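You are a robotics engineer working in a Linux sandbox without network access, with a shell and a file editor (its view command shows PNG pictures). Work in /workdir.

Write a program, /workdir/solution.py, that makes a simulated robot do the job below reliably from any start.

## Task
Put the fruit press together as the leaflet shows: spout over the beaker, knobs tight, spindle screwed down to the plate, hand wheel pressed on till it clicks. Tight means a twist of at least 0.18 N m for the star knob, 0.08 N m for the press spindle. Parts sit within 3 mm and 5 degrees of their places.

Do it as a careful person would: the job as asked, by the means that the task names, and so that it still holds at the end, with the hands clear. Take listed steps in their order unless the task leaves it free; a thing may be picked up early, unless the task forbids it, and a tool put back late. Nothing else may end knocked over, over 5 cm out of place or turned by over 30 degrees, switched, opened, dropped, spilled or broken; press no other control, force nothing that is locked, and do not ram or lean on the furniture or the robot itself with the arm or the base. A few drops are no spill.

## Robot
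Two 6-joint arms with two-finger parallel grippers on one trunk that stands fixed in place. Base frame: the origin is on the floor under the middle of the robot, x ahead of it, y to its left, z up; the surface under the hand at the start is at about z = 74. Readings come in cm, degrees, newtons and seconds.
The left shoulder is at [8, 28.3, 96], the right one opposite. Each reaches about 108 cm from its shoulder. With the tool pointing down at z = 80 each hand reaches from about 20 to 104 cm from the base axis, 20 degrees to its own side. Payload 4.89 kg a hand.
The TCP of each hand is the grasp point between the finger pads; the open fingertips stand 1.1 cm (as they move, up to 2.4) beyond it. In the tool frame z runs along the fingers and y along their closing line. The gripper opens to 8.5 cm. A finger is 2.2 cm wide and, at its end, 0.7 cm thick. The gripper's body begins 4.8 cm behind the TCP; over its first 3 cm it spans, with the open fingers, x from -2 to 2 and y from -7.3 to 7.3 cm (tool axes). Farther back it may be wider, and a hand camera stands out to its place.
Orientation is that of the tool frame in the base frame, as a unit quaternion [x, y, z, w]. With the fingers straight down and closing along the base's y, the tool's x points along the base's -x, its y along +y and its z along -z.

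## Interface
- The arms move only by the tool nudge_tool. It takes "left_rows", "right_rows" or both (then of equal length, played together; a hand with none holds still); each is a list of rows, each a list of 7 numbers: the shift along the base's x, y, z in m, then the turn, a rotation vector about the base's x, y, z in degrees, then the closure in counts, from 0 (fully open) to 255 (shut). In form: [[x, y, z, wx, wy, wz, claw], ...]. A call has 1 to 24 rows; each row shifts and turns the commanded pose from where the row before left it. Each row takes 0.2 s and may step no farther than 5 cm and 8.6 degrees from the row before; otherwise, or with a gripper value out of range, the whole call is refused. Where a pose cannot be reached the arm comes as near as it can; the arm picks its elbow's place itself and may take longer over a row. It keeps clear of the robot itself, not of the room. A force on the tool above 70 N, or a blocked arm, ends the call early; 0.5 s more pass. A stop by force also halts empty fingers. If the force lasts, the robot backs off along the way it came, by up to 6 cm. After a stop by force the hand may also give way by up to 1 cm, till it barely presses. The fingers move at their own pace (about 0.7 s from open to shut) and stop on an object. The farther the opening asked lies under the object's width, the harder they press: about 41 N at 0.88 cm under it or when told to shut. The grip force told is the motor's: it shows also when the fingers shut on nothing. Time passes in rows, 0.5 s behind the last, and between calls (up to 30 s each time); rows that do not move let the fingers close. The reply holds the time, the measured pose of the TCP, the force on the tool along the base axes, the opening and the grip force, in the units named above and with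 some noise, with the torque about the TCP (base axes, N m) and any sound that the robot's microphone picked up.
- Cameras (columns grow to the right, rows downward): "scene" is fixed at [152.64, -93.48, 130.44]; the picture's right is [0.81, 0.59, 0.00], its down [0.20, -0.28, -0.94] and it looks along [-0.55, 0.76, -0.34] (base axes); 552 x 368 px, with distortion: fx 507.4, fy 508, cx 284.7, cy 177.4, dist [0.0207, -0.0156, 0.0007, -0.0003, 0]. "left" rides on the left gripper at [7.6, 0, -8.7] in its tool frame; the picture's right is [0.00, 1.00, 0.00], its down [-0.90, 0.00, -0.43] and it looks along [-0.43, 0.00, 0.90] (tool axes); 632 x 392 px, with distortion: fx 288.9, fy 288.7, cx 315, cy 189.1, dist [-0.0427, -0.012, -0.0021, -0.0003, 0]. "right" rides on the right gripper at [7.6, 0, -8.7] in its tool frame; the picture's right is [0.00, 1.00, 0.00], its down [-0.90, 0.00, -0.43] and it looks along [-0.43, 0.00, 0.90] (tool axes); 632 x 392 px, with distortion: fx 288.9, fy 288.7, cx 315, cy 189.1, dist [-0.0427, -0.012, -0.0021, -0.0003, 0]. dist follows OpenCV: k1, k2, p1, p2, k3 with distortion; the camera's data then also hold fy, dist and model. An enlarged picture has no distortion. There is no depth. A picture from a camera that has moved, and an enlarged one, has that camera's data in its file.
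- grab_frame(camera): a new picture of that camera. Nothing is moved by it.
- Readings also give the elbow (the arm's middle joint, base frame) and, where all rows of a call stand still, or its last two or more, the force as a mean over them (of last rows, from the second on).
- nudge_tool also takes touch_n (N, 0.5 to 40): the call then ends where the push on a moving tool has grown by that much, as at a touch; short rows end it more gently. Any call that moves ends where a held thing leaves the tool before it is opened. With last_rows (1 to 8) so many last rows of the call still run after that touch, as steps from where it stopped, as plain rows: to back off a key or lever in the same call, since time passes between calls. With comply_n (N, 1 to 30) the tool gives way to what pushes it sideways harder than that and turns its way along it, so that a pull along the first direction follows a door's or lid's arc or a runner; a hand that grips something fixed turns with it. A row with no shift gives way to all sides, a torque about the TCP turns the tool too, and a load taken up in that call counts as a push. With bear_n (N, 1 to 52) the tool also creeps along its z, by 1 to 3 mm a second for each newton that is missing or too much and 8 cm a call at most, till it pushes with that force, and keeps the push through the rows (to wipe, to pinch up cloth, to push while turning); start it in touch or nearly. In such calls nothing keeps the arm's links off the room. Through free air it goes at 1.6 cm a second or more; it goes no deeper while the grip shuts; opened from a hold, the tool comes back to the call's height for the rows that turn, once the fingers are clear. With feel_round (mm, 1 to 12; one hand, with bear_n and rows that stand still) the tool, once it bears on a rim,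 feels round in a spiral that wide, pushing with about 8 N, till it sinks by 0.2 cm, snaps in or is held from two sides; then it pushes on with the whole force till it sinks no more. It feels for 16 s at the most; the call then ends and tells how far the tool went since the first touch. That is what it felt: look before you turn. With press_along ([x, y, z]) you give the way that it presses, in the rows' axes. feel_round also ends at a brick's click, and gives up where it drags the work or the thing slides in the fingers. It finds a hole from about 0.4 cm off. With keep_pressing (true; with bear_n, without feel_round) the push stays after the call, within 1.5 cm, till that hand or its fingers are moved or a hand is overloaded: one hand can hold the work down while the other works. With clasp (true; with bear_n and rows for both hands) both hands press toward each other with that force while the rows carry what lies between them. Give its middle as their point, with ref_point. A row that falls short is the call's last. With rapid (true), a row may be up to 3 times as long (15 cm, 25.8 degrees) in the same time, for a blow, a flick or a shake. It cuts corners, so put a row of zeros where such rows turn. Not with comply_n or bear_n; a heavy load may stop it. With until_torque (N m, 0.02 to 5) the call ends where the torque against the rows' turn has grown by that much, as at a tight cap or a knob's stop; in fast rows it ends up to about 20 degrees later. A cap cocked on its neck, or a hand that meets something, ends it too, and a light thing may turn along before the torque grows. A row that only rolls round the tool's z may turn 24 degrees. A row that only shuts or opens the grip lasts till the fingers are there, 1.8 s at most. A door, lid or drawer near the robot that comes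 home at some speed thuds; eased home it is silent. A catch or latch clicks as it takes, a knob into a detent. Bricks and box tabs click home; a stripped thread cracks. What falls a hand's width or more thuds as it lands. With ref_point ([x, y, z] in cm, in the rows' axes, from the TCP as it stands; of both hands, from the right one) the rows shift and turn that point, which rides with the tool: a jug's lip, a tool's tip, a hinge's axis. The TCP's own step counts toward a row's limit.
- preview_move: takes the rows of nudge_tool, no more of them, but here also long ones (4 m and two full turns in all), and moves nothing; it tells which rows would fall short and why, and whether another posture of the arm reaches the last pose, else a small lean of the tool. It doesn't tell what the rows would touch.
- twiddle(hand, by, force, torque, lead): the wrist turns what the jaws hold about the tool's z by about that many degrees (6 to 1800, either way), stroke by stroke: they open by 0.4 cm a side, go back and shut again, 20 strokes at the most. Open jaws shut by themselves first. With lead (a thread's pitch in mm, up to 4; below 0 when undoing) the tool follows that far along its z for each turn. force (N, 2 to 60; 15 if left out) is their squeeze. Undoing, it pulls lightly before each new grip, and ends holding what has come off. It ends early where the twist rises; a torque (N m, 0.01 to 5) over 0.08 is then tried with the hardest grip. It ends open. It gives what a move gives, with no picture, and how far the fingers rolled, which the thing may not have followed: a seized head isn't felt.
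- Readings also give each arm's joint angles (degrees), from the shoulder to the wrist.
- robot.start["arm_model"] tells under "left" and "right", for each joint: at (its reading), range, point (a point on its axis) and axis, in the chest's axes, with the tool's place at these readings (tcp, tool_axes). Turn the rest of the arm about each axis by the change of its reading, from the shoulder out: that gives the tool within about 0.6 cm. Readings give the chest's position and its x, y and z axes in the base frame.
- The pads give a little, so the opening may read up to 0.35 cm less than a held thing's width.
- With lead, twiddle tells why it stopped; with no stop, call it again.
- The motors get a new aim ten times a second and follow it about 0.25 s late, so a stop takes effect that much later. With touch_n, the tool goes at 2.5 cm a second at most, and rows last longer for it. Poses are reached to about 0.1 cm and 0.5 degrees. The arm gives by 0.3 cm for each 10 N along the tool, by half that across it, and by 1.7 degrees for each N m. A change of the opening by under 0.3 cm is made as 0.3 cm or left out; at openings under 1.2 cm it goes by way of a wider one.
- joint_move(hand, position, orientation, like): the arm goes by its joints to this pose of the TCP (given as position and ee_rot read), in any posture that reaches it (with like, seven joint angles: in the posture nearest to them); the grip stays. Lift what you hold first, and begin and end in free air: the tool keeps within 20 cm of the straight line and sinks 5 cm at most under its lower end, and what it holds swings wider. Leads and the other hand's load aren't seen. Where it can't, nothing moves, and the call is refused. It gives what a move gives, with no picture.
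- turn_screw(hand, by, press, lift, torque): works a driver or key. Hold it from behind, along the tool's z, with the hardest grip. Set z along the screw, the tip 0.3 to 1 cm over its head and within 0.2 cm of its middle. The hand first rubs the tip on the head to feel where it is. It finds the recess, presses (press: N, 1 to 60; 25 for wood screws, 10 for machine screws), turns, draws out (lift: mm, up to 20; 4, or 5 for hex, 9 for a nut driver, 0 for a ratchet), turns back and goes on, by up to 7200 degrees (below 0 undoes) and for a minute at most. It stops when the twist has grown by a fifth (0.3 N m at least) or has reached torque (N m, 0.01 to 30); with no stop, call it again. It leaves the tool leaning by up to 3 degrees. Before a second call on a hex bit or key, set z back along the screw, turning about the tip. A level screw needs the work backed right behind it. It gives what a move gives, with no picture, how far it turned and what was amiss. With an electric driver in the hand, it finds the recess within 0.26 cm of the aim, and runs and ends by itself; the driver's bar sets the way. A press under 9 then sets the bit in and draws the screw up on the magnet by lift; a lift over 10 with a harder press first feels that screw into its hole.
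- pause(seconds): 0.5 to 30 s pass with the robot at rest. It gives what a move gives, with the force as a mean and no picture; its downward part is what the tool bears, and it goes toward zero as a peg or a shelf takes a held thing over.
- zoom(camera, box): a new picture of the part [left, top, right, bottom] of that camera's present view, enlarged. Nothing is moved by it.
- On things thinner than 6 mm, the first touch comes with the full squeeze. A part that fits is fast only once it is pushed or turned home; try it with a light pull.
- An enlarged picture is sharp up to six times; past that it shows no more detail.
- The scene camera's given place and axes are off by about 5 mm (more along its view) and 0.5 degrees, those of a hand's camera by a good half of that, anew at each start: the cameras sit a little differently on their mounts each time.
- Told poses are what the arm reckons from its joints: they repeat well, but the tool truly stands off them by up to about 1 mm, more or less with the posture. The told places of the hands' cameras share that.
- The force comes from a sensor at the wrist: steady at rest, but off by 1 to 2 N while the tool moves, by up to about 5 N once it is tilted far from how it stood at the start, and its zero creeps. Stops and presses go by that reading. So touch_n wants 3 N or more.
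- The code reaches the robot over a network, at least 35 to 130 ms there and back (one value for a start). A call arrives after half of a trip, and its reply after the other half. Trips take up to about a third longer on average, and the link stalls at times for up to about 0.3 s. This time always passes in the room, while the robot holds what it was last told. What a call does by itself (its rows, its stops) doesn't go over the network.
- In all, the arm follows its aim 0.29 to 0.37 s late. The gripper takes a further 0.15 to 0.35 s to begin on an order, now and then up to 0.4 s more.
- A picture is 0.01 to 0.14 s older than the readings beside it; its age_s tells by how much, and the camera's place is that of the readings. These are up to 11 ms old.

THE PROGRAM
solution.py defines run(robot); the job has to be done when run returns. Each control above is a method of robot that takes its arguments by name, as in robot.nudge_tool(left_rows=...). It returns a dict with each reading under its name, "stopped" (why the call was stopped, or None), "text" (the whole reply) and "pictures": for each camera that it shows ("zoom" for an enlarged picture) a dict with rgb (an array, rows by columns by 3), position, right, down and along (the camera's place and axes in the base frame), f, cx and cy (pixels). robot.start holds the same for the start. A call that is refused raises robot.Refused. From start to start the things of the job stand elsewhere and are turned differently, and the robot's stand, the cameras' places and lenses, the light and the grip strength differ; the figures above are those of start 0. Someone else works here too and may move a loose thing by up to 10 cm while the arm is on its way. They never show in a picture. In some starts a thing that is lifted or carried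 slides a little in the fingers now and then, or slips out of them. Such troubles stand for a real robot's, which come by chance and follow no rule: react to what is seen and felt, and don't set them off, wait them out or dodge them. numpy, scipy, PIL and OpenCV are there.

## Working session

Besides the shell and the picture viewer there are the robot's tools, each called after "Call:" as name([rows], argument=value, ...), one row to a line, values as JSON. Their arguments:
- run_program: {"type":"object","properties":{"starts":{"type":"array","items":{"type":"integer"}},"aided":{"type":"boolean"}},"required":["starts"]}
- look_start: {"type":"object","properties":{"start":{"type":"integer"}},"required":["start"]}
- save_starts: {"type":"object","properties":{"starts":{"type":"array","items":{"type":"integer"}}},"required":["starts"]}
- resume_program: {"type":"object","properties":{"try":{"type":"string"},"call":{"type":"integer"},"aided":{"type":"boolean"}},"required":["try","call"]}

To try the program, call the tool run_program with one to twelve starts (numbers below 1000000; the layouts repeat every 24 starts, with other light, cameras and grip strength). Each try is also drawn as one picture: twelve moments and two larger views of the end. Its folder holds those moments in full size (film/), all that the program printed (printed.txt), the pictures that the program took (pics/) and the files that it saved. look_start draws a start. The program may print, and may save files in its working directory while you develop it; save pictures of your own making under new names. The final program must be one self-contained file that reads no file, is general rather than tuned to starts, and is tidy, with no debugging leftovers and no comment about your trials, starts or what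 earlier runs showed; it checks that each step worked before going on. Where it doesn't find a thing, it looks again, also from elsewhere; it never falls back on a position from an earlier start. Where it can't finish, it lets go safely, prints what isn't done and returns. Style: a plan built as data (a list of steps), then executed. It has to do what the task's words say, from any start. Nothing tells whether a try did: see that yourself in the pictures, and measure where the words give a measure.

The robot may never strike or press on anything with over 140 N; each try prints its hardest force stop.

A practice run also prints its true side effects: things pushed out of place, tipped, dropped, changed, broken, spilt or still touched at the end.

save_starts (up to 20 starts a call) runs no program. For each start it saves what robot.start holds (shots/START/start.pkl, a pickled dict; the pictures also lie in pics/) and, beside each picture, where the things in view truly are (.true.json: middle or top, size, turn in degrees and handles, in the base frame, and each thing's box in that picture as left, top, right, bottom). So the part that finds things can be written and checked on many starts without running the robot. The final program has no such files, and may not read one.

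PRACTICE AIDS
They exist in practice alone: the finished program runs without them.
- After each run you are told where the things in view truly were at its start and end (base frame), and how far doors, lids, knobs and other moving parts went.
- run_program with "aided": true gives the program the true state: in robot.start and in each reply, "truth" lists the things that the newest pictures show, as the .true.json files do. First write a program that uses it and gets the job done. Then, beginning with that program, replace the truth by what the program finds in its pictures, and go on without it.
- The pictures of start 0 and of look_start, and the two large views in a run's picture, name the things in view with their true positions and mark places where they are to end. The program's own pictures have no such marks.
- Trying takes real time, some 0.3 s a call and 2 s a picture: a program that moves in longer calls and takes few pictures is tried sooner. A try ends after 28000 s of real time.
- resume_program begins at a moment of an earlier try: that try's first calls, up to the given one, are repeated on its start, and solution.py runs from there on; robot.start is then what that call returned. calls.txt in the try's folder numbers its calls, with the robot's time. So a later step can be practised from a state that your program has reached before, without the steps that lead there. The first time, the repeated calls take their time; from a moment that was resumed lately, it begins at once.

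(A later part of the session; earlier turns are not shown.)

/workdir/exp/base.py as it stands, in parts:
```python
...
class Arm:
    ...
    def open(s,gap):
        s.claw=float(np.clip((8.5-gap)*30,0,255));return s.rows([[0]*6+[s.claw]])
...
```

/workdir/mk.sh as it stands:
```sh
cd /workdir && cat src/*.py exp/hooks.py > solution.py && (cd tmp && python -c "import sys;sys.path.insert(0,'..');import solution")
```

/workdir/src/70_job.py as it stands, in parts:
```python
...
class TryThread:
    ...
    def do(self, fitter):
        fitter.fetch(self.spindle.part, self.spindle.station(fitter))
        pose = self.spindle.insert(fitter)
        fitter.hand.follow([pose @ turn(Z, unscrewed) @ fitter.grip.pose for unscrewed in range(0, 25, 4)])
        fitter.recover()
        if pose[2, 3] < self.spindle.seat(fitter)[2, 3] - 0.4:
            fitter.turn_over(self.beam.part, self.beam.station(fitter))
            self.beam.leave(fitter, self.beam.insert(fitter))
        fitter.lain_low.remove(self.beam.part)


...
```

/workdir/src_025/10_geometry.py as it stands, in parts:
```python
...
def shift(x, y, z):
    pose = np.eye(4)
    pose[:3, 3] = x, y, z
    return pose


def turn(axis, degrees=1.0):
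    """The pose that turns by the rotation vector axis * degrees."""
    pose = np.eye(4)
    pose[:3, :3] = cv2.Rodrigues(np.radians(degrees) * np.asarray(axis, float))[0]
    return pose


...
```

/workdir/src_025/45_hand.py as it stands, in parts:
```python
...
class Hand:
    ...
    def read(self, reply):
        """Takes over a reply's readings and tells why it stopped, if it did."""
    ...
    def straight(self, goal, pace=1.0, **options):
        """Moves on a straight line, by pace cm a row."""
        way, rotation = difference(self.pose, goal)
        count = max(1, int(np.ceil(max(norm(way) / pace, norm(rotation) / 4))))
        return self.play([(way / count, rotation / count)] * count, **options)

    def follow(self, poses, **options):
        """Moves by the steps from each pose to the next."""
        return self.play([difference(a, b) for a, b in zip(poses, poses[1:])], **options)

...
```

Call:
resume_program(try="runs/029_start8", call=275, aided=true)

```text
start 8: the program ran to its end; ended at 469 s after 33 calls; force stops 0; side effects: press spindle is still touched; picture: runs/030_start8/film.png
truly, at the start (base frame, cm): fruit press foot middle [78.4, 0.2, 82.2], turned 95.0 degrees; juice beaker middle [102.2, 26.6, 75.7], turned -165.0 degrees; juice pan middle [71.6, -20.5, 76.1], turned 90.0 degrees; press basket middle [92.5, -25.9, 78.3], turned 143.0 degrees; pressing plate middle [72.2, 21.5, 76.4], turned 87.0 degrees; cross beam middle [64.2, 27.4, 76.3], turned 87.0 degrees; star knob middle [87.1, 17.6, 75.8], turned -63.0 degrees; star knob middle [84.0, 31.5, 75.8], turned -44.0 degrees; press spindle middle [81.2, 20.3, 76.0], turned -19.0 degrees; hand wheel middle [73.1, 36.0, 76.2], turned 160.0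 degrees; fruit press leaflet middle [49.1, -9.5, 87.3], turned 91.0 degrees; press beam board middle [77.0, 26.7, 75.6], turned 87.0 degrees; press basket board middle [78.0, -20.5, 74.4], turned 90.0 degrees; kitchen scale tare button middle [64.4, 69.5, 91.9], slid to -0.0 (shut 0.0, open 0.2)
truly, at the end (base frame, cm): fruit press foot middle [78.4, 0.2, 82.2], turned 95.0 degrees; juice beaker middle [85.0, 0.8, 76.9], turned -156.0 degrees; juice pan middle [76.8, 0.1, 79.6], turned 95.0 degrees; press basket middle [75.3, -0.1, 82.9], turned -167.0 degrees; pressing plate middle [75.2, -0.3, 85.6], turned 95.0 degrees; cross beam middle [75.2, -0.2, 88.7], turned -84.0 degrees; star knob middle [87.1, 17.6, 75.8], turned -63.0 degrees; star knob middle [84.0, 31.5, 75.8], turned -44.0 degrees; press spindle middle [75.2, 0.0, 93.5], turned -114.0 degrees; hand wheel middle [73.1, 36.0, 76.2], turned 160.0 degrees; press basket board middle [78.0, -20.5, 74.4], turned 90.0 degrees; fruit press leaflet middle [49.1, -9.5, 87.3], turned 91.0 degrees; press beam board middle [77.0, 26.7, 75.6], turned 87.0 degrees
truly, parts that move: kitchen scale tare button slides from 0 (shut) to 2 (open) mm: -0 at the start, -0 to -0 on the way, -0 at the end
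start [74.25 -0.62 95.9 ] [-0.33 -1.15  1.23] [ 0.2  -0.12  0.03] [('cross beam', [75.2, -0.1, 88.7], -85.0, 0), ('press spind', [75.2, -0.1, 92.4], -161.0, 0)]
lifted [-0.94 -1.14 -2.91] [ 0.04 -0.05  0.04] [('cross beam', [75.2, -0.2, 88.9], -85.0, 1), ('press spind', [75.2, -0.1, 92.7], -161.0, 1)]
6 [-1.5  -0.98 -0.67] [ 0.03 -0.14 -0.02] [('cross beam', [75.1, -0.2, 88.7], -84.0, 0), ('press spind', [75.2, -0.1, 92.7], -156.0, 1)]
12 [-1.44 -0.99 -0.69] [ 0.05 -0.14 -0.01] [('cross beam', [75.1, -0.2, 88.7], -84.0, 0), ('press spind', [75.2, -0.1, 92.7], -150.0, 1)]
18 [-1.7  -1.1  -0.69] [ 0.06 -0.17 -0.04] [('cross beam', [75.2, -0.2, 88.7], -84.0, 0), ('press spind', [75.2, -0.1, 92.8], -144.0, 1)]
24 [-1.29 -1.07 -0.84] [ 0.01 -0.12 -0.04] [('cross beam', [75.2, -0.2, 88.7], -84.0, 0), ('press spind', [75.2, 0.0, 92.7], -138.0, 1)]
30 [-1.39 -1.02 -1.04] [ 0.02 -0.15 -0.07] [('cross beam', [75.2, -0.2, 88.7], -84.0, 0), ('press spind', [75.2, -0.1, 92.7], -132.0, 1)]
36 [-1.32 -1.05 -1.18] [ 0.02 -0.15 -0.07] [('cross beam', [75.2, -0.2, 88.7], -84.0, 0), ('press spind', [75.2, -0.1, 92.7], -126.0, 1)]
42 [-1.31 -1.19 -1.17] [ 0.05 -0.16 -0.1 ] [('cross beam', [75.2, -0.2, 88.7], -84.0, 0), ('press spind', [75.2, 0.0, 92.7], -120.0, 1)]
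48 [-1.22 -1.16 -1.26] [ 0.09 -0.18 -0.12] [('cross beam', [75.2, -0.2, 88.7], -84.0, 0), ('press spind', [75.2, 0.0, 92.7], -114.0, 1)]
lifted [-1.05 -1.36 -1.44] [ 0.11 -0.15 -0.1 ] [('cross beam', [75.2, -0.2, 88.7], -84.0, 0), ('press spind', [75.2, 0.0, 93.5], -114.0, 1)]
```

```bash
cd /workdir && python - <<'E'
p='src/70_job.py';s=open(p).read()
a='''        fitter.hand.follow([pose @ turn(Z, unscrewed) @ fitter.grip.pose for unscrewed in range(0, 25, 4)])
'''
b='''        unscrewed = [shift(0, 0, 0.3 + angle / 100) @ pose @ turn(Z, angle) @ fitter.grip.pose for angle in range(0, 21, 2)]
        fitter.hand.straight(unscrewed[0], 0.2)
        fitter.hand.follow(unscrewed)
'''
assert a in s
open(p,'w').write(s.replace(a,b))
E
sh mk.sh
```

```text
(no output)
```

Call:
resume_program(try="runs/025_start8", call=249, aided=true)

```text
start 8: the program ran to its end; ended at 1032 s after 388 calls; force stops 0; side effects: none; picture: runs/031_start8/film.png
truly, at the start (base frame, cm): fruit press foot middle [78.4, 0.2, 82.2], turned 95.0 degrees; juice beaker middle [102.2, 26.6, 75.7], turned -165.0 degrees; juice pan middle [71.6, -20.5, 76.1], turned 90.0 degrees; press basket middle [92.5, -25.9, 78.3], turned 143.0 degrees; pressing plate middle [72.2, 21.5, 76.4], turned 87.0 degrees; cross beam middle [64.2, 27.4, 76.3], turned 87.0 degrees; star knob middle [87.1, 17.6, 75.8], turned -63.0 degrees; star knob middle [84.0, 31.5, 75.8], turned -44.0 degrees; press spindle middle [81.2, 20.3, 76.0], turned -19.0 degrees; hand wheel middle [73.1, 36.0, 76.2], turned 160.0 degrees; fruit press leaflet middle [49.1, -9.5, 87.3], turned 91.0 degrees; press beam board middle [77.0, 26.7, 75.6], turned 87.0 degrees; press basket board middle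 [78.0, -20.5, 74.4], turned 90.0 degrees; kitchen scale tare button middle [64.4, 69.5, 91.9], slid to -0.0 (shut 0.0, open 0.2)
truly, at the end (base frame, cm): fruit press foot middle [78.1, 0.1, 82.2], turned 94.0 degrees; juice beaker middle [84.7, 0.6, 76.9], turned -157.0 degrees; juice pan middle [76.4, 0.1, 79.6], turned 94.0 degrees; press basket middle [74.9, -0.1, 82.9], turned -169.0 degrees; pressing plate middle [74.9, -0.2, 85.6], turned 94.0 degrees; cross beam middle [74.8, 0.0, 88.7], turned -86.0 degrees; star knob middle [75.4, -8.6, 90.4], turned -83.0 degrees; star knob middle [74.2, 8.4, 90.4], turned -72.0 degrees; press spindle middle [74.8, 0.0, 91.3], turned -166.0 degrees; hand wheel middle [74.8, 0.0, 95.7], turned 153.0 degrees; press beam board middle [77.0, 26.7, 75.6], turned 87.0 degrees; press basket board middle [78.0, -20.5, 74.4], turned 90.0 degrees
truly, parts that move: kitchen scale tare button slides from 0 (shut) to 2 (open) mm: -0 at the start, -0 to -0 on the way, -0 at the end
The fruit press is put together.
```

```bash
cd /workdir; rm -rf src_031; cp -r src src_031; cat src/10_geometry.py src/20_parts.py
```

```text
# ---------------------------------------------------------------- geometry

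X, Y, Z = np.eye(3)
inv = np.linalg.inv
norm = np.linalg.norm


def unit(v):
    return v / np.maximum(norm(v, axis=-1, keepdims=True), 1e-9)


def shift(x, y, z):
    pose = np.eye(4)
    pose[:3, 3] = x, y, z
    return pose


def turn(axis, degrees=1.0):
    """The pose that turns by the rotation vector axis * degrees."""
    pose = np.eye(4)
    pose[:3, :3] = cv2.Rodrigues(np.radians(degrees) * np.asarray(axis, float))[0]
    return pose


def place_of(pose):
    return pose[:3, 3]


def put_at(pose, point):
    return shift(*(point - place_of(pose))) @ pose


def apply(pose, points):
    return points @ pose[:3, :3].T + pose[:3, 3]


def rotation_of(pose):
    return Rotation.from_matrix(pose[:3, :3]).as_rotvec(degrees=True)


def yaw_of(pose):
    return np.degrees(np.arctan2(pose[1, 0], pose[0, 0]))


def angle_between(a, b):
    return np.degrees(np.arctan2(norm(np.cross(a, b)), a @ b))


def tilt_of(pose):
    return angle_between(pose[:3, 2], Z)


def wrap(degrees, period=360.0):
    return (degrees + period / 2) % period - period / 2


def difference(start, end):
    """The shift and the rotation vector, in base axes, from one pose to another."""
    return place_of(end) - place_of(start), rotation_of(end @ inv(start))


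def slab(start, step, low, high):
    """Where the rays start + t * step enter and leave the range low..high."""
    step = np.where(np.abs(step) < 1e-9, 1e-9, step)
    a, b = (low - start) / step, (high - start) / step
    return np.minimum(a, b), np.maximum(a, b)


class Tube:
    """An upright cylinder, hollow if it has a bore."""

    def __init__(self, radius, low, high, bore=0.0, at=(0.0, 0.0)):
        self.radius, self.low, self.high, self.bore = radius, low, high, bore
        self.at = np.array(at)
        self.extent = np.hypot(norm(at) + radius, max(-low, high))

    def distance(self, points):
        r = np.hypot(points[:, 0] - self.at[0], points[:, 1] - self.at[1])
        side = np.maximum(r - self.radius, self.bore - r) if self.bore else r - self.radius
        end = np.maximum(points[:, 2] - self.high, self.low - points[:, 2])
        return np.where((side > 0) & (end > 0), np.hypot(side, end), np.maximum(side, end))

    def blocks(self, points, rays):
        near, far = slab(points[:, 2], rays[:, 2], self.low, self.high)
        p, d = points[:, :2] - self.at, rays[:, :2]
        a, b = (d * d).sum(1) + 1e-12, (p * d).sum(1)
        root = np.sqrt(np.maximum(b * b - a * ((p * p).sum(1) - self.radius ** 2), 0))
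        near = np.maximum(np.maximum(near, 0), (-b - root) / a)
        far = np.minimum(np.minimum(far, 1), (-b + root) / a)
        widest = np.maximum(norm(p + near[:, None] * d, axis=1), norm(p + far[:, None] * d, axis=1))
        return (near < far) & (widest >= self.bore)


class Box:
    """A box along the axes, given by its range on each of them."""

    def __init__(self, x, y, z):
        self.low, self.high = np.sort(np.array([x, y, z], float)).T
        self.extent = norm(np.maximum(-self.low, self.high))

    def distance(self, points):
        outside = np.maximum(points - self.high, self.low - points)
        return norm(np.maximum(outside, 0), axis=1) + np.minimum(outside.max(1), 0)

    def blocks(self, points, rays):
        near, far = slab(points, rays, self.low, self.high)
        return np.maximum(near.max(1), 0) < np.minimum(far.min(1), 1)


class Balls:
    """Several balls."""

    def __init__(self, centres, radii):
        self.centres, self.radii = centres, radii
        self.extent = (norm(centres, axis=1) + radii).max()

    def distance(self, points):
        return (cdist(points, self.centres) - self.radii).min(1)

    def blocks(self, points, rays):
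        toward = self.centres - points[:, None]
        along = np.clip((toward * rays[:, None]).sum(2) / (rays * rays).sum(1)[:, None], 0, 1)
        return (norm(toward - along[..., None] * rays[:, None], axis=2) < self.radii).any(1)


def circle(radius, at=(0.0, 0.0), lobes=0, depth=0.0, hole=False):
    """Points and outward normals of a circle, which may be scalloped into lobes."""
    count = 12 * int(np.clip(np.ceil(radius * 1.5), 2, 8)) + 6 * lobes
    angle = (np.arange(count) + 0.5) * 2 * np.pi / count
    r = radius - depth * (1 - np.cos(lobes * angle)) / 2
    slope = depth * lobes * np.sin(lobes * angle) / 2
    out = np.stack([np.cos(angle), np.sin(angle)], 1)
    normals = unit(r[:, None] * out + slope[:, None] * out[:, ::-1] * [-1, 1])
    return at + r[:, None] * out, -normals if hole else normals


def polygon(corners, step=0.5, spare=0.2):
    """Points and outward normals of an anticlockwise polygon, sparing its corners."""
    corners = np.array(corners, float)
    points, normals = [], []
    for a, b in zip(corners, np.roll(corners, -1, 0)):
        length, way = norm(b - a), unit(b - a)
        for s in np.linspace(spare, length - spare, max(4, int(length / step))):
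            points.append(a + s * way)
            normals.append([way[1], -way[0]])
    return np.array(points), np.array(normals)


def rectangle(x, y, **spacing):
    return polygon([(x[0], y[0]), (x[1], y[0]), (x[1], y[1]), (x[0], y[1])], **spacing)


class Wall:
    """An outline drawn up from low to high, whose edges are sought in pictures.

    With a colour only its silhouette counts, as the place where that colour ends.
    """

    def __init__(self, outline, low, high, colour=None, fillet=0.0, use="top bottom sides"):
        points, normals = outline
        self.normals = np.c_[normals, np.zeros(len(normals))]
        self.points = np.c_[points, np.zeros(len(points))]
        self.low, self.high, self.colour, self.fillet, self.use = low, high, colour, fillet, use

    def edges(self, eye):
        """Yields edge points as seen from eye, and the outward directions across them."""
        for name, height, up in ("top", self.high, Z), ("bottom", self.low, -Z):
            if name in self.use:
                core = self.points + height * Z - self.fillet * (self.normals + up)
                sight = unit(eye - core)
                across = unit(np.cross(np.cross(self.normals, Z), sight))
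                across *= np.sign((across * (self.normals + up)).sum(1) + 1e-9)[:, None]
                side, end = (sight * self.normals).sum(1) > 0, sight @ up > 0
                shown = side ^ end if self.colour else side | end
                yield (core + self.fillet * across)[shown], across[shown]
        if "sides" in self.use:
            facing = ((eye - self.points) * self.normals).sum(1)
            count = int(np.clip((self.high - self.low) / 0.2, 4, 16))
            heights = np.linspace(self.low + self.fillet, self.high - self.fillet, count + 2)[1:-1]
            for i in np.flatnonzero(facing * np.roll(facing, 1) < 0):
                share = facing[i] / (facing[i] - facing[i - 1])
                point = self.points[i] + share * (self.points[i - 1] - self.points[i])
                across = unit(np.cross(Z, eye - point))
                across *= np.sign(across @ (self.normals[i] + self.normals[i - 1]))
                yield point + heights[:, None] * Z, np.tile(across, (count, 1))

# ---------------------------------------------------------------- the parts

@dataclass
class Shape:
    """Solids that take up room, walls that show as edges, and (shape, pose) members."""

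    solids: list = ()
    walls: list = ()
    members: list = ()

    @property
    def extent(self):
        return max([solid.extent for solid in self.solids]
                   + [shape.extent + norm(place_of(pose)) for shape, pose in self.members])

    @property
    def corners(self):
        return np.concatenate([wall.points + height * Z for wall in self.walls for height in (wall.low, wall.high)])

    def distance(self, points):
        return np.min([solid.distance(points) for solid in self.solids]
                      + [shape.distance(apply(inv(pose), points)) for shape, pose in self.members], axis=0)

    def blocks(self, points, eye):
        blocked = np.zeros(len(points), bool)
        for solid in self.solids:
            blocked |= solid.blocks(points, eye - points)
        for shape, pose in self.members:
            back = inv(pose)
            blocked |= shape.blocks(apply(back, points), apply(back, eye))
        return blocked

    def edges(self, eye):
        for wall in self.walls:
            for points, across in wall.edges(eye):
                yield points, across, np.full(len(points), wall)
        for shape, pose in self.members:
            for points, across, walls in shape.edges(apply(inv(pose), eye)):
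                yield apply(pose, points), across @ pose[:3, :3].T, walls


def fingertip(gap):
    """How far the fingertips stand beyond the TCP at an opening."""
    return np.sqrt(5.75 ** 2 - (gap / 2 - 0.55) ** 2) - 3.3


TABLE = 74.0
BOARD = 0.8
POST_X = 8.5
RING_Y = -10.0
POSTS = [(-POST_X, 0.0), (POST_X, 0.0)]
LUGS = list(itertools.product((-4.2, 4.2), repeat=2))
HOLDER = (0.0, -4.0)
LEAFLET_FACE = shift(0, -9.6, 0.5) @ turn(X, 62.8)
FOOT_CORNERS = [(10.5, -4), (10.5, 4), (4, 7), (-4, 7), (-10.5, 4), (-10.5, -4), (-3.5, -13.6), (3.5, -13.6)]

SHAPES = {
    "foot": Shape(
        [Box((-10.5, 10.5), (-4, 4), (0, 1.0)), Tube(7, 0, 1.0), Tube(7, 0, 1.0, at=(0, -6.5)),
         Tube(4.25, 0, 4.0), Tube(4.25, 0, 4.7, bore=3.8)]
        + [Tube(r, 0, top, at=at) for at in POSTS for r, top in ((1.15, 1.8), (0.78, 14.0), (0.38, 16.4))],
        [Wall(polygon(FOOT_CORNERS, 0.7, 1.0), 0.1, 1.05, "red", 0.15),
         Wall(circle(4.21), 1.8, 4.75, use="top"), Wall(circle(3.8, hole=True), 4.0, 4.6, use="top"),
         Wall(circle(2.76, (0, RING_Y), hole=True), 1.0, 1.22, use="top")]
        + [Wall(circle(1.22, at), 1.0, 1.9, "steel", use="top") for at in POSTS]
        + [Wall(circle(0.8, at), 2.2, 14.0, use="top sides") for at in POSTS]
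        + [Wall(circle(0.39, at), 14.1, 16.3, use="sides") for at in POSTS]),
    "beaker": Shape(
        [Tube(2.5, 0, 3.4, bore=2.35), Tube(2.5, 0, 0.2)],
        [Wall(circle(2.5), 0, 3.4, fillet=0.1), Wall(circle(2.32, hole=True), 0.2, 3.4, use="top")]),
    "pan": Shape(
        [Tube(3.5, 0, 0.6), Tube(6.5, 0.6, 1.0), Tube(6.5, 0.6, 2.7, bore=6.35), Box((-0.8, 0.8), (-9.7, -6.4), (0.9, 1.0))]
        + [Box((x - 0.02, x + 0.02), (-9.7, -6.4), (1.0, 1.75)) for x in (-0.85, 0.85)]
        + [Tube(0.45, 1.0, 2.0, at=at) for at in LUGS],
        [Wall(circle(6.59), 0.7, 2.7), Wall(circle(6.28, hole=True), 1.1, 2.7, use="top"), Wall(circle(3.6), 0, 0.6, use="bottom"),
         Wall(polygon([(-0.85, -9.8), (0.85, -9.8)], 0.15), 1.0, 1.05, use="top")]
        + [Wall(polygon([(x, -9.8), (x, -6.7)], 0.2), 1.03, 1.8, use="top bottom") for x in (-0.85, 0.85)]),
    "basket": Shape(
        [Tube(5.15, 0, 6.95, bore=4.75), Tube(5.15, 0, 4.7)],
        [Wall(circle(5.24), 0, 6.95, use="top bottom"), Wall(circle(4.72, hole=True), 4.8, 6.95, use="top"),
         Wall(circle(5.38), 0.85, 1.85, use="top bottom"), Wall(circle(5.38), 5.2, 6.2, use="top bottom")]),
    "plate": Shape(
        [Tube(4.55, 0, 1.0), Tube(1.9, 0, 1.2), Tube(1.3, 0, 3.2)],
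        [Wall(circle(4.55), 0, 1.0, "wood", 0.1), Wall(circle(1.9), 1.0, 1.2, "steel", use="top bottom"),
         Wall(circle(1.29), 1.2, 3.2, fillet=0.1, use="top sides")]),
    "beam": Shape(
        [Box((-10, 10), (-1.5, 1.5), (0, 1.35))],
        [Wall(rectangle((-10.05, 10.05), (-1.53, 1.53), step=0.35), 0, 1.35, "red", use="top bottom"),
         Wall(circle(0.71, hole=True), 0, 1.35, use="top")]
        + [Wall(circle(0.44, at, hole=True), 0, 1.35, use="top") for at in POSTS]),
    "knob": Shape(
        [Tube(0.85, 0, 0.8), Tube(1.55, 0.85, 2.05)],
        [Wall(circle(1.75, lobes=6, depth=0.27), 0.82, 2.08, "dark", 0.2), Wall(circle(0.85), 0, 0.8, "dark", use="bottom sides")]),
    "spindle": Shape(
        [Tube(0.65, 0, 5.7), Tube(1.45, 5.7, 6.9), Tube(0.5, 6.9, 8.1)],
        [Wall(circle(0.69), 0, 5.7, fillet=0.1, use="bottom sides"), Wall(circle(1.48), 5.72, 6.95, "brass"),
         Wall(circle(0.5), 6.9, 8.12, fillet=0.1, use="top sides")]),
    "wheel": Shape(
        [Tube(1.27, 0, 2.75), Tube(3.82, 0.4, 1.05, bore=3.18)],
        [Wall(circle(3.94), 0.27, 1.18, "dark", 0.45, "top bottom"), Wall(circle(3.03, hole=True), 0.27, 1.18, "dark", 0.45, "top bottom"),
         Wall(circle(1.28), 1.0, 2.76, fillet=0.1, use="top sides")]),
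    "wide board": Shape(
        [Box((-11, 11), (-15.5, 15.5), (0, BOARD)), Tube(1.6, 0, 3.2, bore=0.8, at=HOLDER)]
        + [Box((x - 0.4, x + 0.4), (10.8, 14.8), (0, 1.6)) for x in (-4.5, 4.5)],
        [Wall(rectangle((-11, 11), (-15.5, 15.5), step=1.0), 0, BOARD, "blue", use="top bottom"),
         Wall(circle(1.6, HOLDER), BOARD, 3.2, "wood", 0.1), Wall(circle(0.82, HOLDER, hole=True), BOARD, 3.2, use="top")]),
    "narrow board": Shape(
        [Box((-7.5, 7.5), (-15.5, 15.5), (0, BOARD))],
        [Wall(rectangle((-7.5, 7.5), (-15.5, 15.5), step=1.0), 0, BOARD, "blue", use="top bottom")]),
    "leaflet": Shape(
        [Box((-21, 21), (0, 10), (0, 18))], members=[(Shape([Box((-21.5, 21.5), (0, 30), (-1, 0.5))]), LEAFLET_FACE)]),
}


@dataclass
class Site:
    """A place to grip: the jaws close along its y, their tips one of the depths beyond it, leaning by up to steepest."""

    pose: np.ndarray
    width: float
    depths: tuple
    steepest: int
    cost: float = 0.0


def rim_sites(radius, height, bearings, *grip):
    return [Site(turn(Z, bearing) @ shift(0, radius, height) @ turn(Z, flip), *grip)
            for bearing in bearings for flip in (0, 180)]


@dataclass
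class Kind:
    """A kind of thing: its shape, how it may lie, the turns that leave it alike, and where to grip it."""

    name: str
    middle: float = 0.0
    leanings: tuple = (0, 10)
    spins: tuple = (0,)
    perch: float = BOARD
    period: int = 1
    rests: tuple = (0,)
    sites: list = ()

    @property
    def shape(self):
        return SHAPES[self.name]

    @property
    def near_spins(self):
        return [spin for spin in self.spins if abs(spin) <= 12 or self.period < 360]

    def turns(self, step):
        return np.array([turn(Z, yaw) for yaw in range(0, 360, max(step, self.period))])


KINDS = {kind.name: kind for kind in [
    Kind("leaflet"),
    Kind("foot", leanings=(0, 10, (-6, -3, 0, 3, 6))),
    Kind("wide board", leanings=(0, 10, (-2, 0, 2, 178, 180, 182))),
    Kind("narrow board", leanings=(0, 10, (-2, 0, 2))),
    Kind("beaker", 2.8, (180, 15), sites=[Site(shift(0, 0, 2.2), 5.0, (1.0, 0.5), 150), Site(shift(0, 0, 2.0), 5.0, (0, -0.35), 45, 6)]),
    Kind("pan", 2.5, (18, 6), range(-180, 180, 2), period=360,
         sites=rim_sites(6.44, 2.0, (0, 18, -18, 72, -72, 108, -108, 157, -157), 0.45, (0.8, 0.5, 0.3), 30)),
    Kind("basket", 6.5, (18, 6), sites=rim_sites(5.02, 6.1, [0], 0.75, (1.0, 0.7), 45)),
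    Kind("plate", 1.0, (180, 12), sites=[Site(shift(0, 0, 2.3), 2.58, (0.9, 0.6, 0.3), 45)]),
    Kind("beam", 1.4, (15, 5, (-4, -2, 0, 2, 4)), perch=2 * BOARD, period=180,
         sites=[Site(shift(x, 0, 0.7), 3.0, (0.9, 0.5, 0.25), 45, abs(x)) for x in (0, 2.5, -2.5, 6, -6)]),
    Kind("knob", 1.3, (180, 18, (0, 20, 40)), range(-30, 30, 6), rests=(0, 90),
         sites=[Site(shift(0, 0, 1.45), 3.5, (0.9, 0.6, 0.3), 150)]),
    Kind("spindle", 6.3, (108, 9), rests=(81,),
         sites=[Site(shift(0, 0, 6.33), 2.96, (1.0, 0.7, 0.4), 105), Site(shift(0, 0, 7.3), 2.96, (0.9,), 105, 5),
                Site(shift(0, 0, 3.2), 1.38, (0.7, 0.4), 105, 4), Site(shift(0, 0, 1.2), 1.38, (0.5,), 90, 6)]),
    Kind("wheel", 0.8, (180, 12), sites=[Site(shift(0, 0, 2.05), 2.56, (0.8, 0.5), 30)]),
]}
KINDS["first knob"] = KINDS["second knob"] = KINDS.pop("knob")
```

Call:
run_program(starts=[38,44,24,25,26,27,28,29])

```text
start 38: the program ran to its end; ended at 1318 s after 770 calls; force stops 0; side effects: none; picture: runs/032_start38/film.png
truly, at the start (base frame, cm): fruit press foot middle [71.0, 0.4, 82.2], turned -1.0 degrees; juice beaker middle [89.4, 23.8, 76.3], turned -137.0 degrees; juice pan middle [65.7, -20.0, 76.1], turned -89.0 degrees; press basket middle [84.2, -20.0, 78.3], turned -140.0 degrees; pressing plate middle [69.2, 23.6, 76.4], turned 9.0 degrees; cross beam middle [54.3, 27.2, 74.7], turned 92.0 degrees; star knob middle [77.5, 18.8, 75.8], turned 90.0 degrees; star knob middle [83.7, 33.0, 75.8], turned 73.0 degrees; press spindle middle [82.4, 16.5, 76.0], turned -176.0 degrees; hand wheel middle [68.5, 38.0, 76.0], turned 30.0 degrees; kitchen scale tare button middle [59.4, 69.5, 91.9], slid to -0.0 (shut 0.0, open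 0.2); press beam board middle [73.0, 26.0, 75.6], turned 90.0 degrees; press basket board middle [72.6, -19.5, 74.4], turned 92.0 degrees; kitchen scale middle [68.0, 75.0, 90.9], turned -90.0 degrees; fruit press leaflet middle [43.0, 4.6, 87.3], turned 90.0 degrees
truly, at the end (base frame, cm): fruit press foot middle [69.3, 1.0, 82.2], turned -4.0 degrees; juice beaker middle [69.0, -5.7, 76.9], turned -140.0 degrees; juice pan middle [69.3, 2.8, 79.6], turned -3.0 degrees; press basket middle [69.4, 4.4, 82.9], turned -73.0 degrees; pressing plate middle [69.4, 4.5, 85.6], turned 7.0 degrees; cross beam middle [69.6, 4.3, 88.7], turned 176.0 degrees; star knob middle [61.1, 4.9, 90.4], turned 77.0 degrees; star knob middle [78.0, 3.8, 90.4], turned 46.0 degrees; press spindle middle [69.6, 4.3, 91.3], turned 71.0 degrees; hand wheel middle [69.6, 4.3, 95.7], turned -59.0 degrees; kitchen scale tare button middle [59.4, 69.5, 91.9], slid to -0.0 (shut 0.0, open 0.2); press basket board middle [72.5, -19.5, 74.4], turned 92.0 degrees; press beam board middle [73.0, 26.0, 75.6], turned 90.0 degrees; kitchen scale middle [68.0, 75.0, 90.9], turned -90.0 degrees
truly, parts that move: kitchen scale tare button slides from 0 (shut) to 2 (open) mm: -0 at the start, -0 to -0 on the way, -0 at the end
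fit the beam: the foot is not where it was seen
fit the beam: the beam is not where it was seen
The fruit press is put together.

start 44: the program ran to its end; ended at 1018 s after 632 calls; force stops 0; side effects: none; picture: runs/032_start44/film.png
truly, at the start (base frame, cm): fruit press foot middle [83.0, 1.0, 82.2], turned 90.0 degrees; juice beaker middle [107.0, 28.9, 75.7], turned 21.0 degrees; juice pan middle [74.9, -20.6, 76.1], turned -170.0 degrees; press basket middle [91.7, -30.3, 78.1], turned 56.0 degrees; pressing plate middle [82.8, 19.4, 76.4], turned -14.0 degrees; cross beam middle [70.2, 26.0, 76.3], turned 90.0 degrees; star knob middle [92.8, 20.3, 75.8], turned 92.0 degrees; star knob middle [98.3, 39.8, 75.7], turned -8.0 degrees; press spindle middle [94.0, 25.2, 76.0], turned -72.0 degrees; hand wheel middle [78.5, 31.8, 76.2], turned 90.0 degrees; fruit press leaflet middle [54.0, 2.5, 87.3], turned 93.0 degrees; press basket board middle [83.0, -20.5, 74.4], turned 90.0 degrees
truly, at the end (base frame, cm): fruit press foot middle [82.9, 1.0, 82.2], turned 90.0 degrees; juice beaker middle [89.6, 1.1, 76.9], turned -38.0 degrees; juice pan middle [81.2, 1.1, 79.6], turned 90.0 degrees; press basket middle [79.7, 1.0, 82.9], turned 114.0 degrees; pressing plate middle [79.6, 0.9, 85.6], turned -6.0 degrees; cross beam middle [79.6, 1.0, 88.7], turned 90.0 degrees; star knob middle [79.6, -7.5, 90.4], turned 33.0 degrees; star knob middle [79.6, 9.5, 90.4], turned -58.0 degrees; press spindle middle [79.6, 1.0, 91.3], turned 86.0 degrees; hand wheel middle [79.6, 1.0, 95.7], turned 86.0 degrees; press beam board middle [83.0, 26.0, 75.6], turned 90.0 degrees; press basket board middle [83.0, -20.5, 74.4], turned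 90.0 degrees; kitchen scale tare button middle [69.4, 69.5, 91.9], slid to -0.0 (shut 0.0, open 0.2)
truly, parts that move: kitchen scale tare button slides from 0 (shut) to 2 (open) mm: -0 at the start, -0 to -0 on the way, -0 at the end
The fruit press is put together.

start 24: the program ran to its end; ended at 962 s after 599 calls; force stops 0; side effects: none; picture: runs/032_start24/film.png
truly, at the start (base frame, cm): fruit press foot middle [75.3, 1.4, 82.2], turned -86.0 degrees; juice beaker middle [92.7, 38.8, 76.1], turned -41.0 degrees; juice pan middle [70.3, -28.2, 76.1], turned -6.0 degrees; press basket middle [90.6, -24.9, 78.3], turned -40.0 degrees; pressing plate middle [73.5, 20.5, 76.4], turned 90.0 degrees; cross beam middle [65.2, 26.0, 76.3], turned 90.0 degrees; star knob middle [87.9, 27.8, 75.8], turned 26.0 degrees; star knob middle [99.5, 29.9, 75.0], turned -134.0 degrees; press spindle middle [82.0, 26.0, 78.9], turned 90.0 degrees; hand wheel middle [76.5, 36.1, 76.2], turned -58.0 degrees; fruit press leaflet middle [50.5, 2.9, 87.3], turned 90.0 degrees; press basket board middle [78.0, -20.5, 74.4], turned 90.0 degrees; press beam board middle [78.0, 26.0, 75.6], turned 90.0 degrees; kitchen scale tare button middle [64.4, 69.5, 91.9], slid to -0.0 (shut 0.0, open 0.2)
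truly, at the end (base frame, cm): fruit press foot middle [75.3, 1.4, 82.2], turned -86.0 degrees; juice beaker middle [68.7, 1.0, 76.9], turned 61.0 degrees; juice pan middle [77.0, 1.5, 79.6], turned -87.0 degrees; press basket middle [78.6, 1.6, 82.9], turned 8.0 degrees; pressing plate middle [78.6, 1.6, 85.6], turned 96.0 degrees; cross beam middle [78.6, 1.5, 88.7], turned 93.0 degrees; star knob middle [79.1, -6.9, 90.4], turned -55.0 degrees; star knob middle [78.1, 10.1, 90.4], turned -145.0 degrees; press spindle middle [78.7, 1.5, 91.3], turned 92.0 degrees; hand wheel middle [78.7, 1.5, 95.7], turned -66.0 degrees; press beam board middle [78.0, 26.0, 75.6], turned 90.0 degrees; press basket board middle [78.0, -20.5, 74.4], turned 90.0 degrees; kitchen scale tare button middle [64.4, 69.5, 91.9], slid to -0.0 (shut 0.0, open 0.2)
truly, parts that move: kitchen scale tare button slides from 0 (shut) to 2 (open) mm: -0 at the start, -0 to -0 on the way, -0 at the end
The fruit press is put together.

start 25: the program ran to its end; ended at 983 s after 602 calls; force stops 0; side effects: none; picture: runs/032_start25/film.png
truly, at the start (base frame, cm): fruit press foot middle [78.0, -4.0, 82.2], turned 90.0 degrees; juice beaker middle [91.5, 23.5, 76.5], turned -77.0 degrees; juice pan middle [67.9, -28.8, 76.1], turned 2.0 degrees; press basket middle [91.6, -24.4, 78.3], turned 86.0 degrees; pressing plate middle [72.5, 13.0, 76.4], turned -88.0 degrees; cross beam middle [64.4, 21.2, 76.3], turned 91.0 degrees; star knob middle [85.3, 14.9, 75.8], turned -129.0 degrees; star knob middle [94.4, 29.7, 75.0], turned 168.0 degrees; press spindle middle [84.4, 22.3, 76.0], turned -72.0 degrees; hand wheel middle [72.6, 27.2, 76.2], turned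 91.0 degrees; fruit press leaflet middle [48.7, -10.4, 87.3], turned 91.0 degrees; press basket board middle [78.0, -25.5, 74.4], turned 90.0 degrees; press beam board middle [77.2, 21.5, 75.6], turned 91.0 degrees
truly, at the end (base frame, cm): fruit press foot middle [77.9, -4.0, 82.2], turned 90.0 degrees; juice beaker middle [84.6, -4.1, 76.9], turned -74.0 degrees; juice pan middle [76.2, -3.9, 79.6], turned 90.0 degrees; press basket middle [74.5, -4.0, 82.9], turned 135.0 degrees; pressing plate middle [74.6, -4.1, 85.6], turned -74.0 degrees; cross beam middle [74.6, -3.9, 88.7], turned 90.0 degrees; star knob middle [74.6, 4.5, 90.4], turned -122.0 degrees; star knob middle [74.6, -12.5, 90.4], turned 129.0 degrees; press spindle middle [74.6, -3.9, 91.3], turned 129.0 degrees; hand wheel middle [74.6, -3.9, 95.7], turned 91.0 degrees; press beam board middle [77.2, 21.5, 75.6], turned 91.0 degrees; press basket board middle [78.0, -25.5, 74.4], turned 90.0 degrees; kitchen scale tare button middle [64.4, 64.5, 91.9], slid to -0.0 (shut 0.0, open 0.2)
truly, parts that move: kitchen scale tare button slides from 0 (shut) to 2 (open) mm: -0 at the start, -0 to -0 on the way, -0 at the end
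The fruit press is put together.

start 26: the program ran to its end; ended at 961 s after 607 calls; force stops 0; side effects: none; picture: runs/032_start26/film.png
truly, at the start (base frame, cm): fruit press foot middle [73.0, 1.0, 82.2], turned 90.0 degrees; juice beaker middle [89.0, 37.3, 76.4], turned -66.0 degrees; juice pan middle [66.0, -20.3, 76.1], turned 84.0 degrees; press basket middle [82.8, -26.1, 78.3], turned 56.0 degrees; pressing plate middle [68.5, 20.5, 76.4], turned 90.0 degrees; cross beam middle [60.2, 26.0, 76.3], turned 90.0 degrees; star knob middle [77.5, 18.8, 75.8], turned 90.0 degrees; star knob middle [87.1, 26.2, 75.8], turned 7.0 degrees; press spindle middle [81.8, 24.4, 76.0], turned 89.0 degrees; hand wheel middle [68.5, 31.8, 76.2], turned 90.0 degrees; fruit press leaflet middle [43.5, -4.5, 87.3], turned 91.0 degrees; kitchen scale tare button middle [59.4, 69.5, 91.9], slid to -0.0 (shut 0.0, open 0.2); kitchen scale middle [68.0, 75.0, 90.9], turned -90.0 degrees; press beam board middle [73.0, 26.0, 75.6], turned 90.0 degrees; press basket board middle [72.4, -20.9, 74.4], turned 84.0 degrees; tub of oat flakes middle [39.0, 73.0, 96.0], turned -90.0 degrees
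truly, at the end (base frame, cm): fruit press foot middle [73.0, 1.0, 82.2], turned 90.0 degrees; juice beaker middle [79.6, 1.0, 76.9], turned -103.0 degrees; juice pan middle [71.3, 1.0, 79.6], turned 90.0 degrees; press basket middle [69.7, 0.9, 82.9], turned 101.0 degrees; pressing plate middle [69.7, 0.8, 85.6], turned 98.0 degrees; cross beam middle [69.7, 0.9, 88.7], turned 91.0 degrees; star knob middle [69.7, 9.5, 90.4], turned 49.0 degrees; star knob middle [69.7, -7.5, 90.4], turned -17.0 degrees; press spindle middle [69.7, 0.9, 91.3], turned 75.0 degrees; hand wheel middle [69.7, 0.9, 95.7], turned 86.0 degrees; press beam board middle [73.0, 26.0, 75.6], turned 90.0 degrees; press basket board middle [72.5, -20.9, 74.4], turned 84.0 degrees; kitchen scale tare button middle [59.4, 69.5, 91.9], slid to -0.0 (shut 0.0, open 0.2)
truly, parts that move: kitchen scale tare button slides from 0 (shut) to 2 (open) mm: -0 at the start, -0 to -0 on the way, -0 at the end
The fruit press is put together.

start 27: the program ran to its end; ended at 1154 s after 714 calls; force stops 0; side effects: none; picture: runs/032_start27/film.png
truly, at the start (base frame, cm): fruit press foot middle [83.0, -4.0, 82.2], turned 90.0 degrees; juice beaker middle [106.9, 23.9, 75.7], turned 35.0 degrees; juice pan middle [74.7, -30.9, 76.1], turned -73.0 degrees; press basket middle [95.4, -31.7, 78.3], turned 102.0 degrees; pressing plate middle [78.5, 15.5, 76.4], turned 90.0 degrees; cross beam middle [70.2, 21.0, 76.3], turned 90.0 degrees; star knob middle [87.3, 11.6, 75.8], turned 130.0 degrees; star knob middle [87.5, 28.2, 75.8], turned 90.0 degrees; press spindle middle [87.3, 18.1, 76.0], turned -154.0 degrees; hand wheel middle [78.5, 26.8, 76.2], turned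 90.0 degrees; fruit press leaflet middle [53.4, -2.9, 87.3], turned 88.0 degrees; press beam board middle [83.0, 21.0, 75.6], turned 90.0 degrees; press basket board middle [83.0, -25.5, 74.4], turned 90.0 degrees
truly, at the end (base frame, cm): fruit press foot middle [83.0, -4.0, 82.2], turned 90.0 degrees; juice beaker middle [89.6, -4.0, 76.9], turned -27.0 degrees; juice pan middle [81.2, -4.1, 79.6], turned 89.0 degrees; press basket middle [79.6, -4.1, 82.9], turned 157.0 degrees; pressing plate middle [79.7, -4.2, 85.6], turned 99.0 degrees; cross beam middle [79.7, -4.0, 88.7], turned 90.0 degrees; star knob middle [79.7, -12.5, 90.4], turned 180.0 degrees; star knob middle [79.7, 4.5, 90.4], turned 63.0 degrees; press spindle middle [79.7, -4.0, 91.3], turned 116.0 degrees; hand wheel middle [79.7, -4.0, 95.7], turned 57.0 degrees; press beam board middle [83.0, 21.0, 75.6], turned 90.0 degrees; press basket board middle [82.9, -25.5, 74.4], turned 90.0 degrees; kitchen scale tare button middle [69.4, 64.5, 91.9], slid to -0.0 (shut 0.0, open 0.2)
truly, parts that move: kitchen scale tare button slides from 0 (shut) to 2 (open) mm: -0 at the start, -0 to -0 on the way, -0 at the end
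fit the pan: the right hand did not arrive (stopped in row 5 (right hand): the held thing left the tool; the commanded pose is now
fit the pan: the right hand did not arrive (stopped in row 4 (right hand): the held thing left the tool; the commanded pose is now
The fruit press is put together.

start 28: the program ran to its end; ended at 1178 s after 747 calls; force stops 0; side effects: none; picture: runs/032_start28/film.png
truly, at the start (base frame, cm): fruit press foot middle [73.0, 1.0, 82.2], turned 90.0 degrees; juice beaker middle [85.9, 35.7, 76.5], turned -95.0 degrees; juice pan middle [67.1, -19.9, 76.1], turned 84.0 degrees; press basket middle [82.7, -27.1, 78.3], turned -176.0 degrees; pressing plate middle [68.5, 20.5, 76.4], turned 90.0 degrees; cross beam middle [60.2, 26.0, 76.3], turned 90.0 degrees; star knob middle [79.8, 14.1, 75.4], turned -12.0 degrees; star knob middle [91.3, 29.4, 75.7], turned -91.0 degrees; press spindle middle [79.2, 23.7, 76.0], turned 159.0 degrees; hand wheel middle [68.5, 31.8, 76.2], turned 90.0 degrees; press beam board middle [73.0, 26.0, 75.6], turned 90.0 degrees; fruit press leaflet middle [43.8, 2.8, 87.3], turned 94.0 degrees; kitchen scale tare button middle [59.4, 69.5, 91.9], slid to -0.0 (shut 0.0, open 0.2); press basket board middle [73.4, -20.6, 74.4], turned 84.0 degrees
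truly, at the end (base frame, cm): fruit press foot middle [72.9, 0.9, 82.2], turned 90.0 degrees; juice beaker middle [79.6, 1.0, 76.9], turned -101.0 degrees; juice pan middle [71.2, 0.9, 79.6], turned 90.0 degrees; press basket middle [69.6, 0.9, 82.9], turned -129.0 degrees; pressing plate middle [69.7, 0.9, 85.6], turned 100.0 degrees; cross beam middle [69.6, 0.9, 88.7], turned 90.0 degrees; star knob middle [69.7, -7.6, 90.4], turned 47.0 degrees; star knob middle [69.5, 9.4, 90.4], turned -56.0 degrees; press spindle middle [69.6, 0.9, 91.3], turned 93.0 degrees; hand wheel middle [69.6, 0.9, 95.7], turned 89.0 degrees; press beam board middle [73.0, 26.0, 75.6], turned 90.0 degrees; press basket board middle [73.4, -20.6, 74.4], turned 84.0 degrees; kitchen scale tare button middle [59.4, 69.5, 91.9], slid to -0.0 (shut 0.0, open 0.2)
truly, parts that move: kitchen scale tare button slides from 0 (shut) to 2 (open) mm: -0 at the start, -0 to -0 on the way, -0 at the end
fit the beam: the left hand did not arrive (stopped in row 4 (left hand): the held thing left the tool; the commanded pose is now 
fit the spindle: the spindle left the fingers
The fruit press is put together.

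start 29: the program ran to its end; ended at 926 s after 594 calls; force stops 0; side effects: none; picture: runs/032_start29/film.png
truly, at the start (base frame, cm): fruit press foot middle [73.8, 5.0, 82.2], turned 87.0 degrees; juice beaker middle [84.5, 39.8, 76.5], turned 126.0 degrees; juice pan middle [68.8, -18.1, 76.1], turned -178.0 degrees; press basket middle [84.5, -19.6, 78.3], turned 31.0 degrees; pressing plate middle [67.4, 24.3, 76.4], turned -87.0 degrees; cross beam middle [59.9, 30.9, 76.3], turned 91.0 degrees; star knob middle [79.0, 21.2, 75.8], turned -25.0 degrees; star knob middle [94.5, 31.9, 75.0], turned -19.0 degrees; press spindle middle [76.7, 31.3, 78.9], turned 91.0 degrees; hand wheel middle [73.9, 41.8, 76.2], turned 120.0 degrees; press basket board middle [73.0, -15.5, 74.4], turned 90.0 degrees; press beam board middle [72.7, 31.2, 75.6], turned 91.0 degrees; kitchen scale tare button middle [59.4, 74.5, 91.9], slid to -0.0 (shut 0.0, open 0.2); fruit press leaflet middle [43.4, 14.9, 87.3], turned 95.0 degrees; kitchen scale middle [68.0, 80.0, 90.9], turned -90.0 degrees
truly, at the end (base frame, cm): fruit press foot middle [73.8, 5.0, 82.2], turned 87.0 degrees; juice beaker middle [80.4, 4.7, 76.9], turned 119.0 degrees; juice pan middle [72.1, 5.1, 79.6], turned 87.0 degrees; press basket middle [70.4, 5.1, 82.9], turned 74.0 degrees; pressing plate middle [70.5, 5.1, 85.6], turned -82.0 degrees; cross beam middle [70.6, 5.3, 88.7], turned -93.0 degrees; star knob middle [70.9, 13.7, 90.4], turned -46.0 degrees; star knob middle [70.1, -3.3, 90.4], turned -39.0 degrees; press spindle middle [70.6, 5.3, 91.3], turned 90.0 degrees; hand wheel middle [70.6, 5.3, 95.7], turned 108.0 degrees; press beam board middle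 [72.7, 31.2, 75.6], turned 91.0 degrees; press basket board middle [73.0, -15.5, 74.4], turned 90.0 degrees; kitchen scale tare button middle [59.4, 74.5, 91.9], slid to -0.0 (shut 0.0, open 0.2)
truly, parts that move: kitchen scale tare button slides from 0 (shut) to 2 (open) mm: -0 at the start, -0 to -0 on the way, -0 at the end
The fruit press is put together.
```

```bash
cd /workdir; for s in 38 44 24 25 26 27 28 29; do echo "== $s"; grep "tighten" runs/032_start$s/log.txt | grep True | awk '{printf "%s %s turns:", $2,$5; for(i=NF-5;i<=NF;i++) printf " %s",$i; print ""}'; grep -c -i "snap\|click" runs/032_start$s/log.txt; done; grep -n "=====\|PRINT" runs/032_start38/log.txt | cut -c1-140; ls runs/032_start38 | grep -v "^[ov][0-9]\|^state"
```

```text
== 38
927s] 6.03 turns: 0.29 0.43 0.52 0.54 0.59 0.72
1093s] 6.03 turns: 0.39 0.13 0.52 0.46 0.59 0.59
1257s] 5.99 turns: 0.13 0.14 0.14 0.13 0.56 0.47
2
== 44
629s] 6.03 turns: 0.34 0.4 0.36 0.55 0.54 0.59
790s] 6.07 turns: 0.42 0.42 0.5 0.55 0.62 0.8
959s] 5.99 turns: 0.15 0.14 0.15 0.25 0.4 0.58
2
== 24
577s] 6.02 turns: 0.39 0.4 0.5 0.26 0.59 0.59
749s] 6.03 turns: 0.35 0.41 0.46 0.5 0.59 0.64
903s] 6.00 turns: 0.16 0.16 0.17 0.25 0.4 0.56
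2
== 25
566s] 6.03 turns: 0.34 0.35 0.46 0.57 0.66 0.68
732s] 6.02 turns: -0.08 0.11 0.41 0.56 0.57 0.69
920s] 6.00 turns: 0.12 0.14 0.12 0.12 0.38 0.66
2
== 26
552s] 6.02 turns: 0.04 0.46 0.46 0.61 0.62 0.63
738s] 6.02 turns: 0.42 0.49 0.53 0.33 0.6 0.64
903s] 6.00 turns: 0.12 0.12 0.15 0.15 0.34 0.5
2
== 27
728s] 6.03 turns: 0.39 0.39 0.52 0.52 0.56 0.67
914s] 6.01 turns: 0.34 0.43 0.45 0.58 0.58 0.61
1084s] 5.99 turns: 0.13 0.13 0.14 0.42 0.36 0.24
2
== 28
730s] 6.02 turns: 0.4 0.4 0.46 0.55 0.6 0.61
898s] 6.02 turns: 0.38 0.43 0.51 0.53 0.65 0.7
1122s] 6.01 turns: 0.11 0.15 0.17 0.48 0.5 0.41
2
== 29
559s] 6.02 turns: 0.21 0.39 0.44 0.53 0.53 0.67
719s] 6.01 turns: 0.32 0.39 0.36 0.5 0.55 0.64
864s] 5.97 turns: 0.12 0.13 0.24 0.51 0.43 0.36
2
1:[3 1s] ===== find the parts real 4 cpu 0
95:[119 215s] ===== fit the beaker real 403 cpu 71
141:[143 250s] ===== fit the pan real 481 cpu 74
188:[169 296s] ===== fit the basket real 580 cpu 79
234:[193 332s] ===== fit the plate real 669 cpu 82
281:[219 372s] ===== fit the beam real 753 cpu 85
357:[255 420s] PRINT fit the beam: the foot is not where it was seen
358:[256 426s] ===== fit the beam real 910 cpu 94
398:[295 507s] PRINT fit the beam: the beam is not where it was seen
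399:[296 508s] ===== fit the beam real 1059 cpu 121
476:[356 618s] ===== try the beam's thread real 1276 cpu 154
587:[430 756s] ===== fit the first knob real 1576 cpu 166
643:[462 806s] ===== screw the first knob tight real 1695 cpu 171
720:[536 934s] ===== fit the second knob real 2063 cpu 174
769:[562 972s] ===== screw the second knob tight real 2152 cpu 178
848:[638 1102s] ===== fit the spindle real 2573 cpu 180
894:[662 1138s] ===== screw the spindle tight real 2637 cpu 184
970:[735 1263s] ===== fit the wheel real 2926 cpu 186
1016:[759 1297s] ===== press the wheel on till it clicks real 2996 cpu 190
1025:[768 1312s] ===== take the hands clear real 3029 cpu 190
1027:[770 1318s] PRINT The fruit press is put together.
calls.txt
film
film.png
log.txt
pics
printed.txt
solution.py
```

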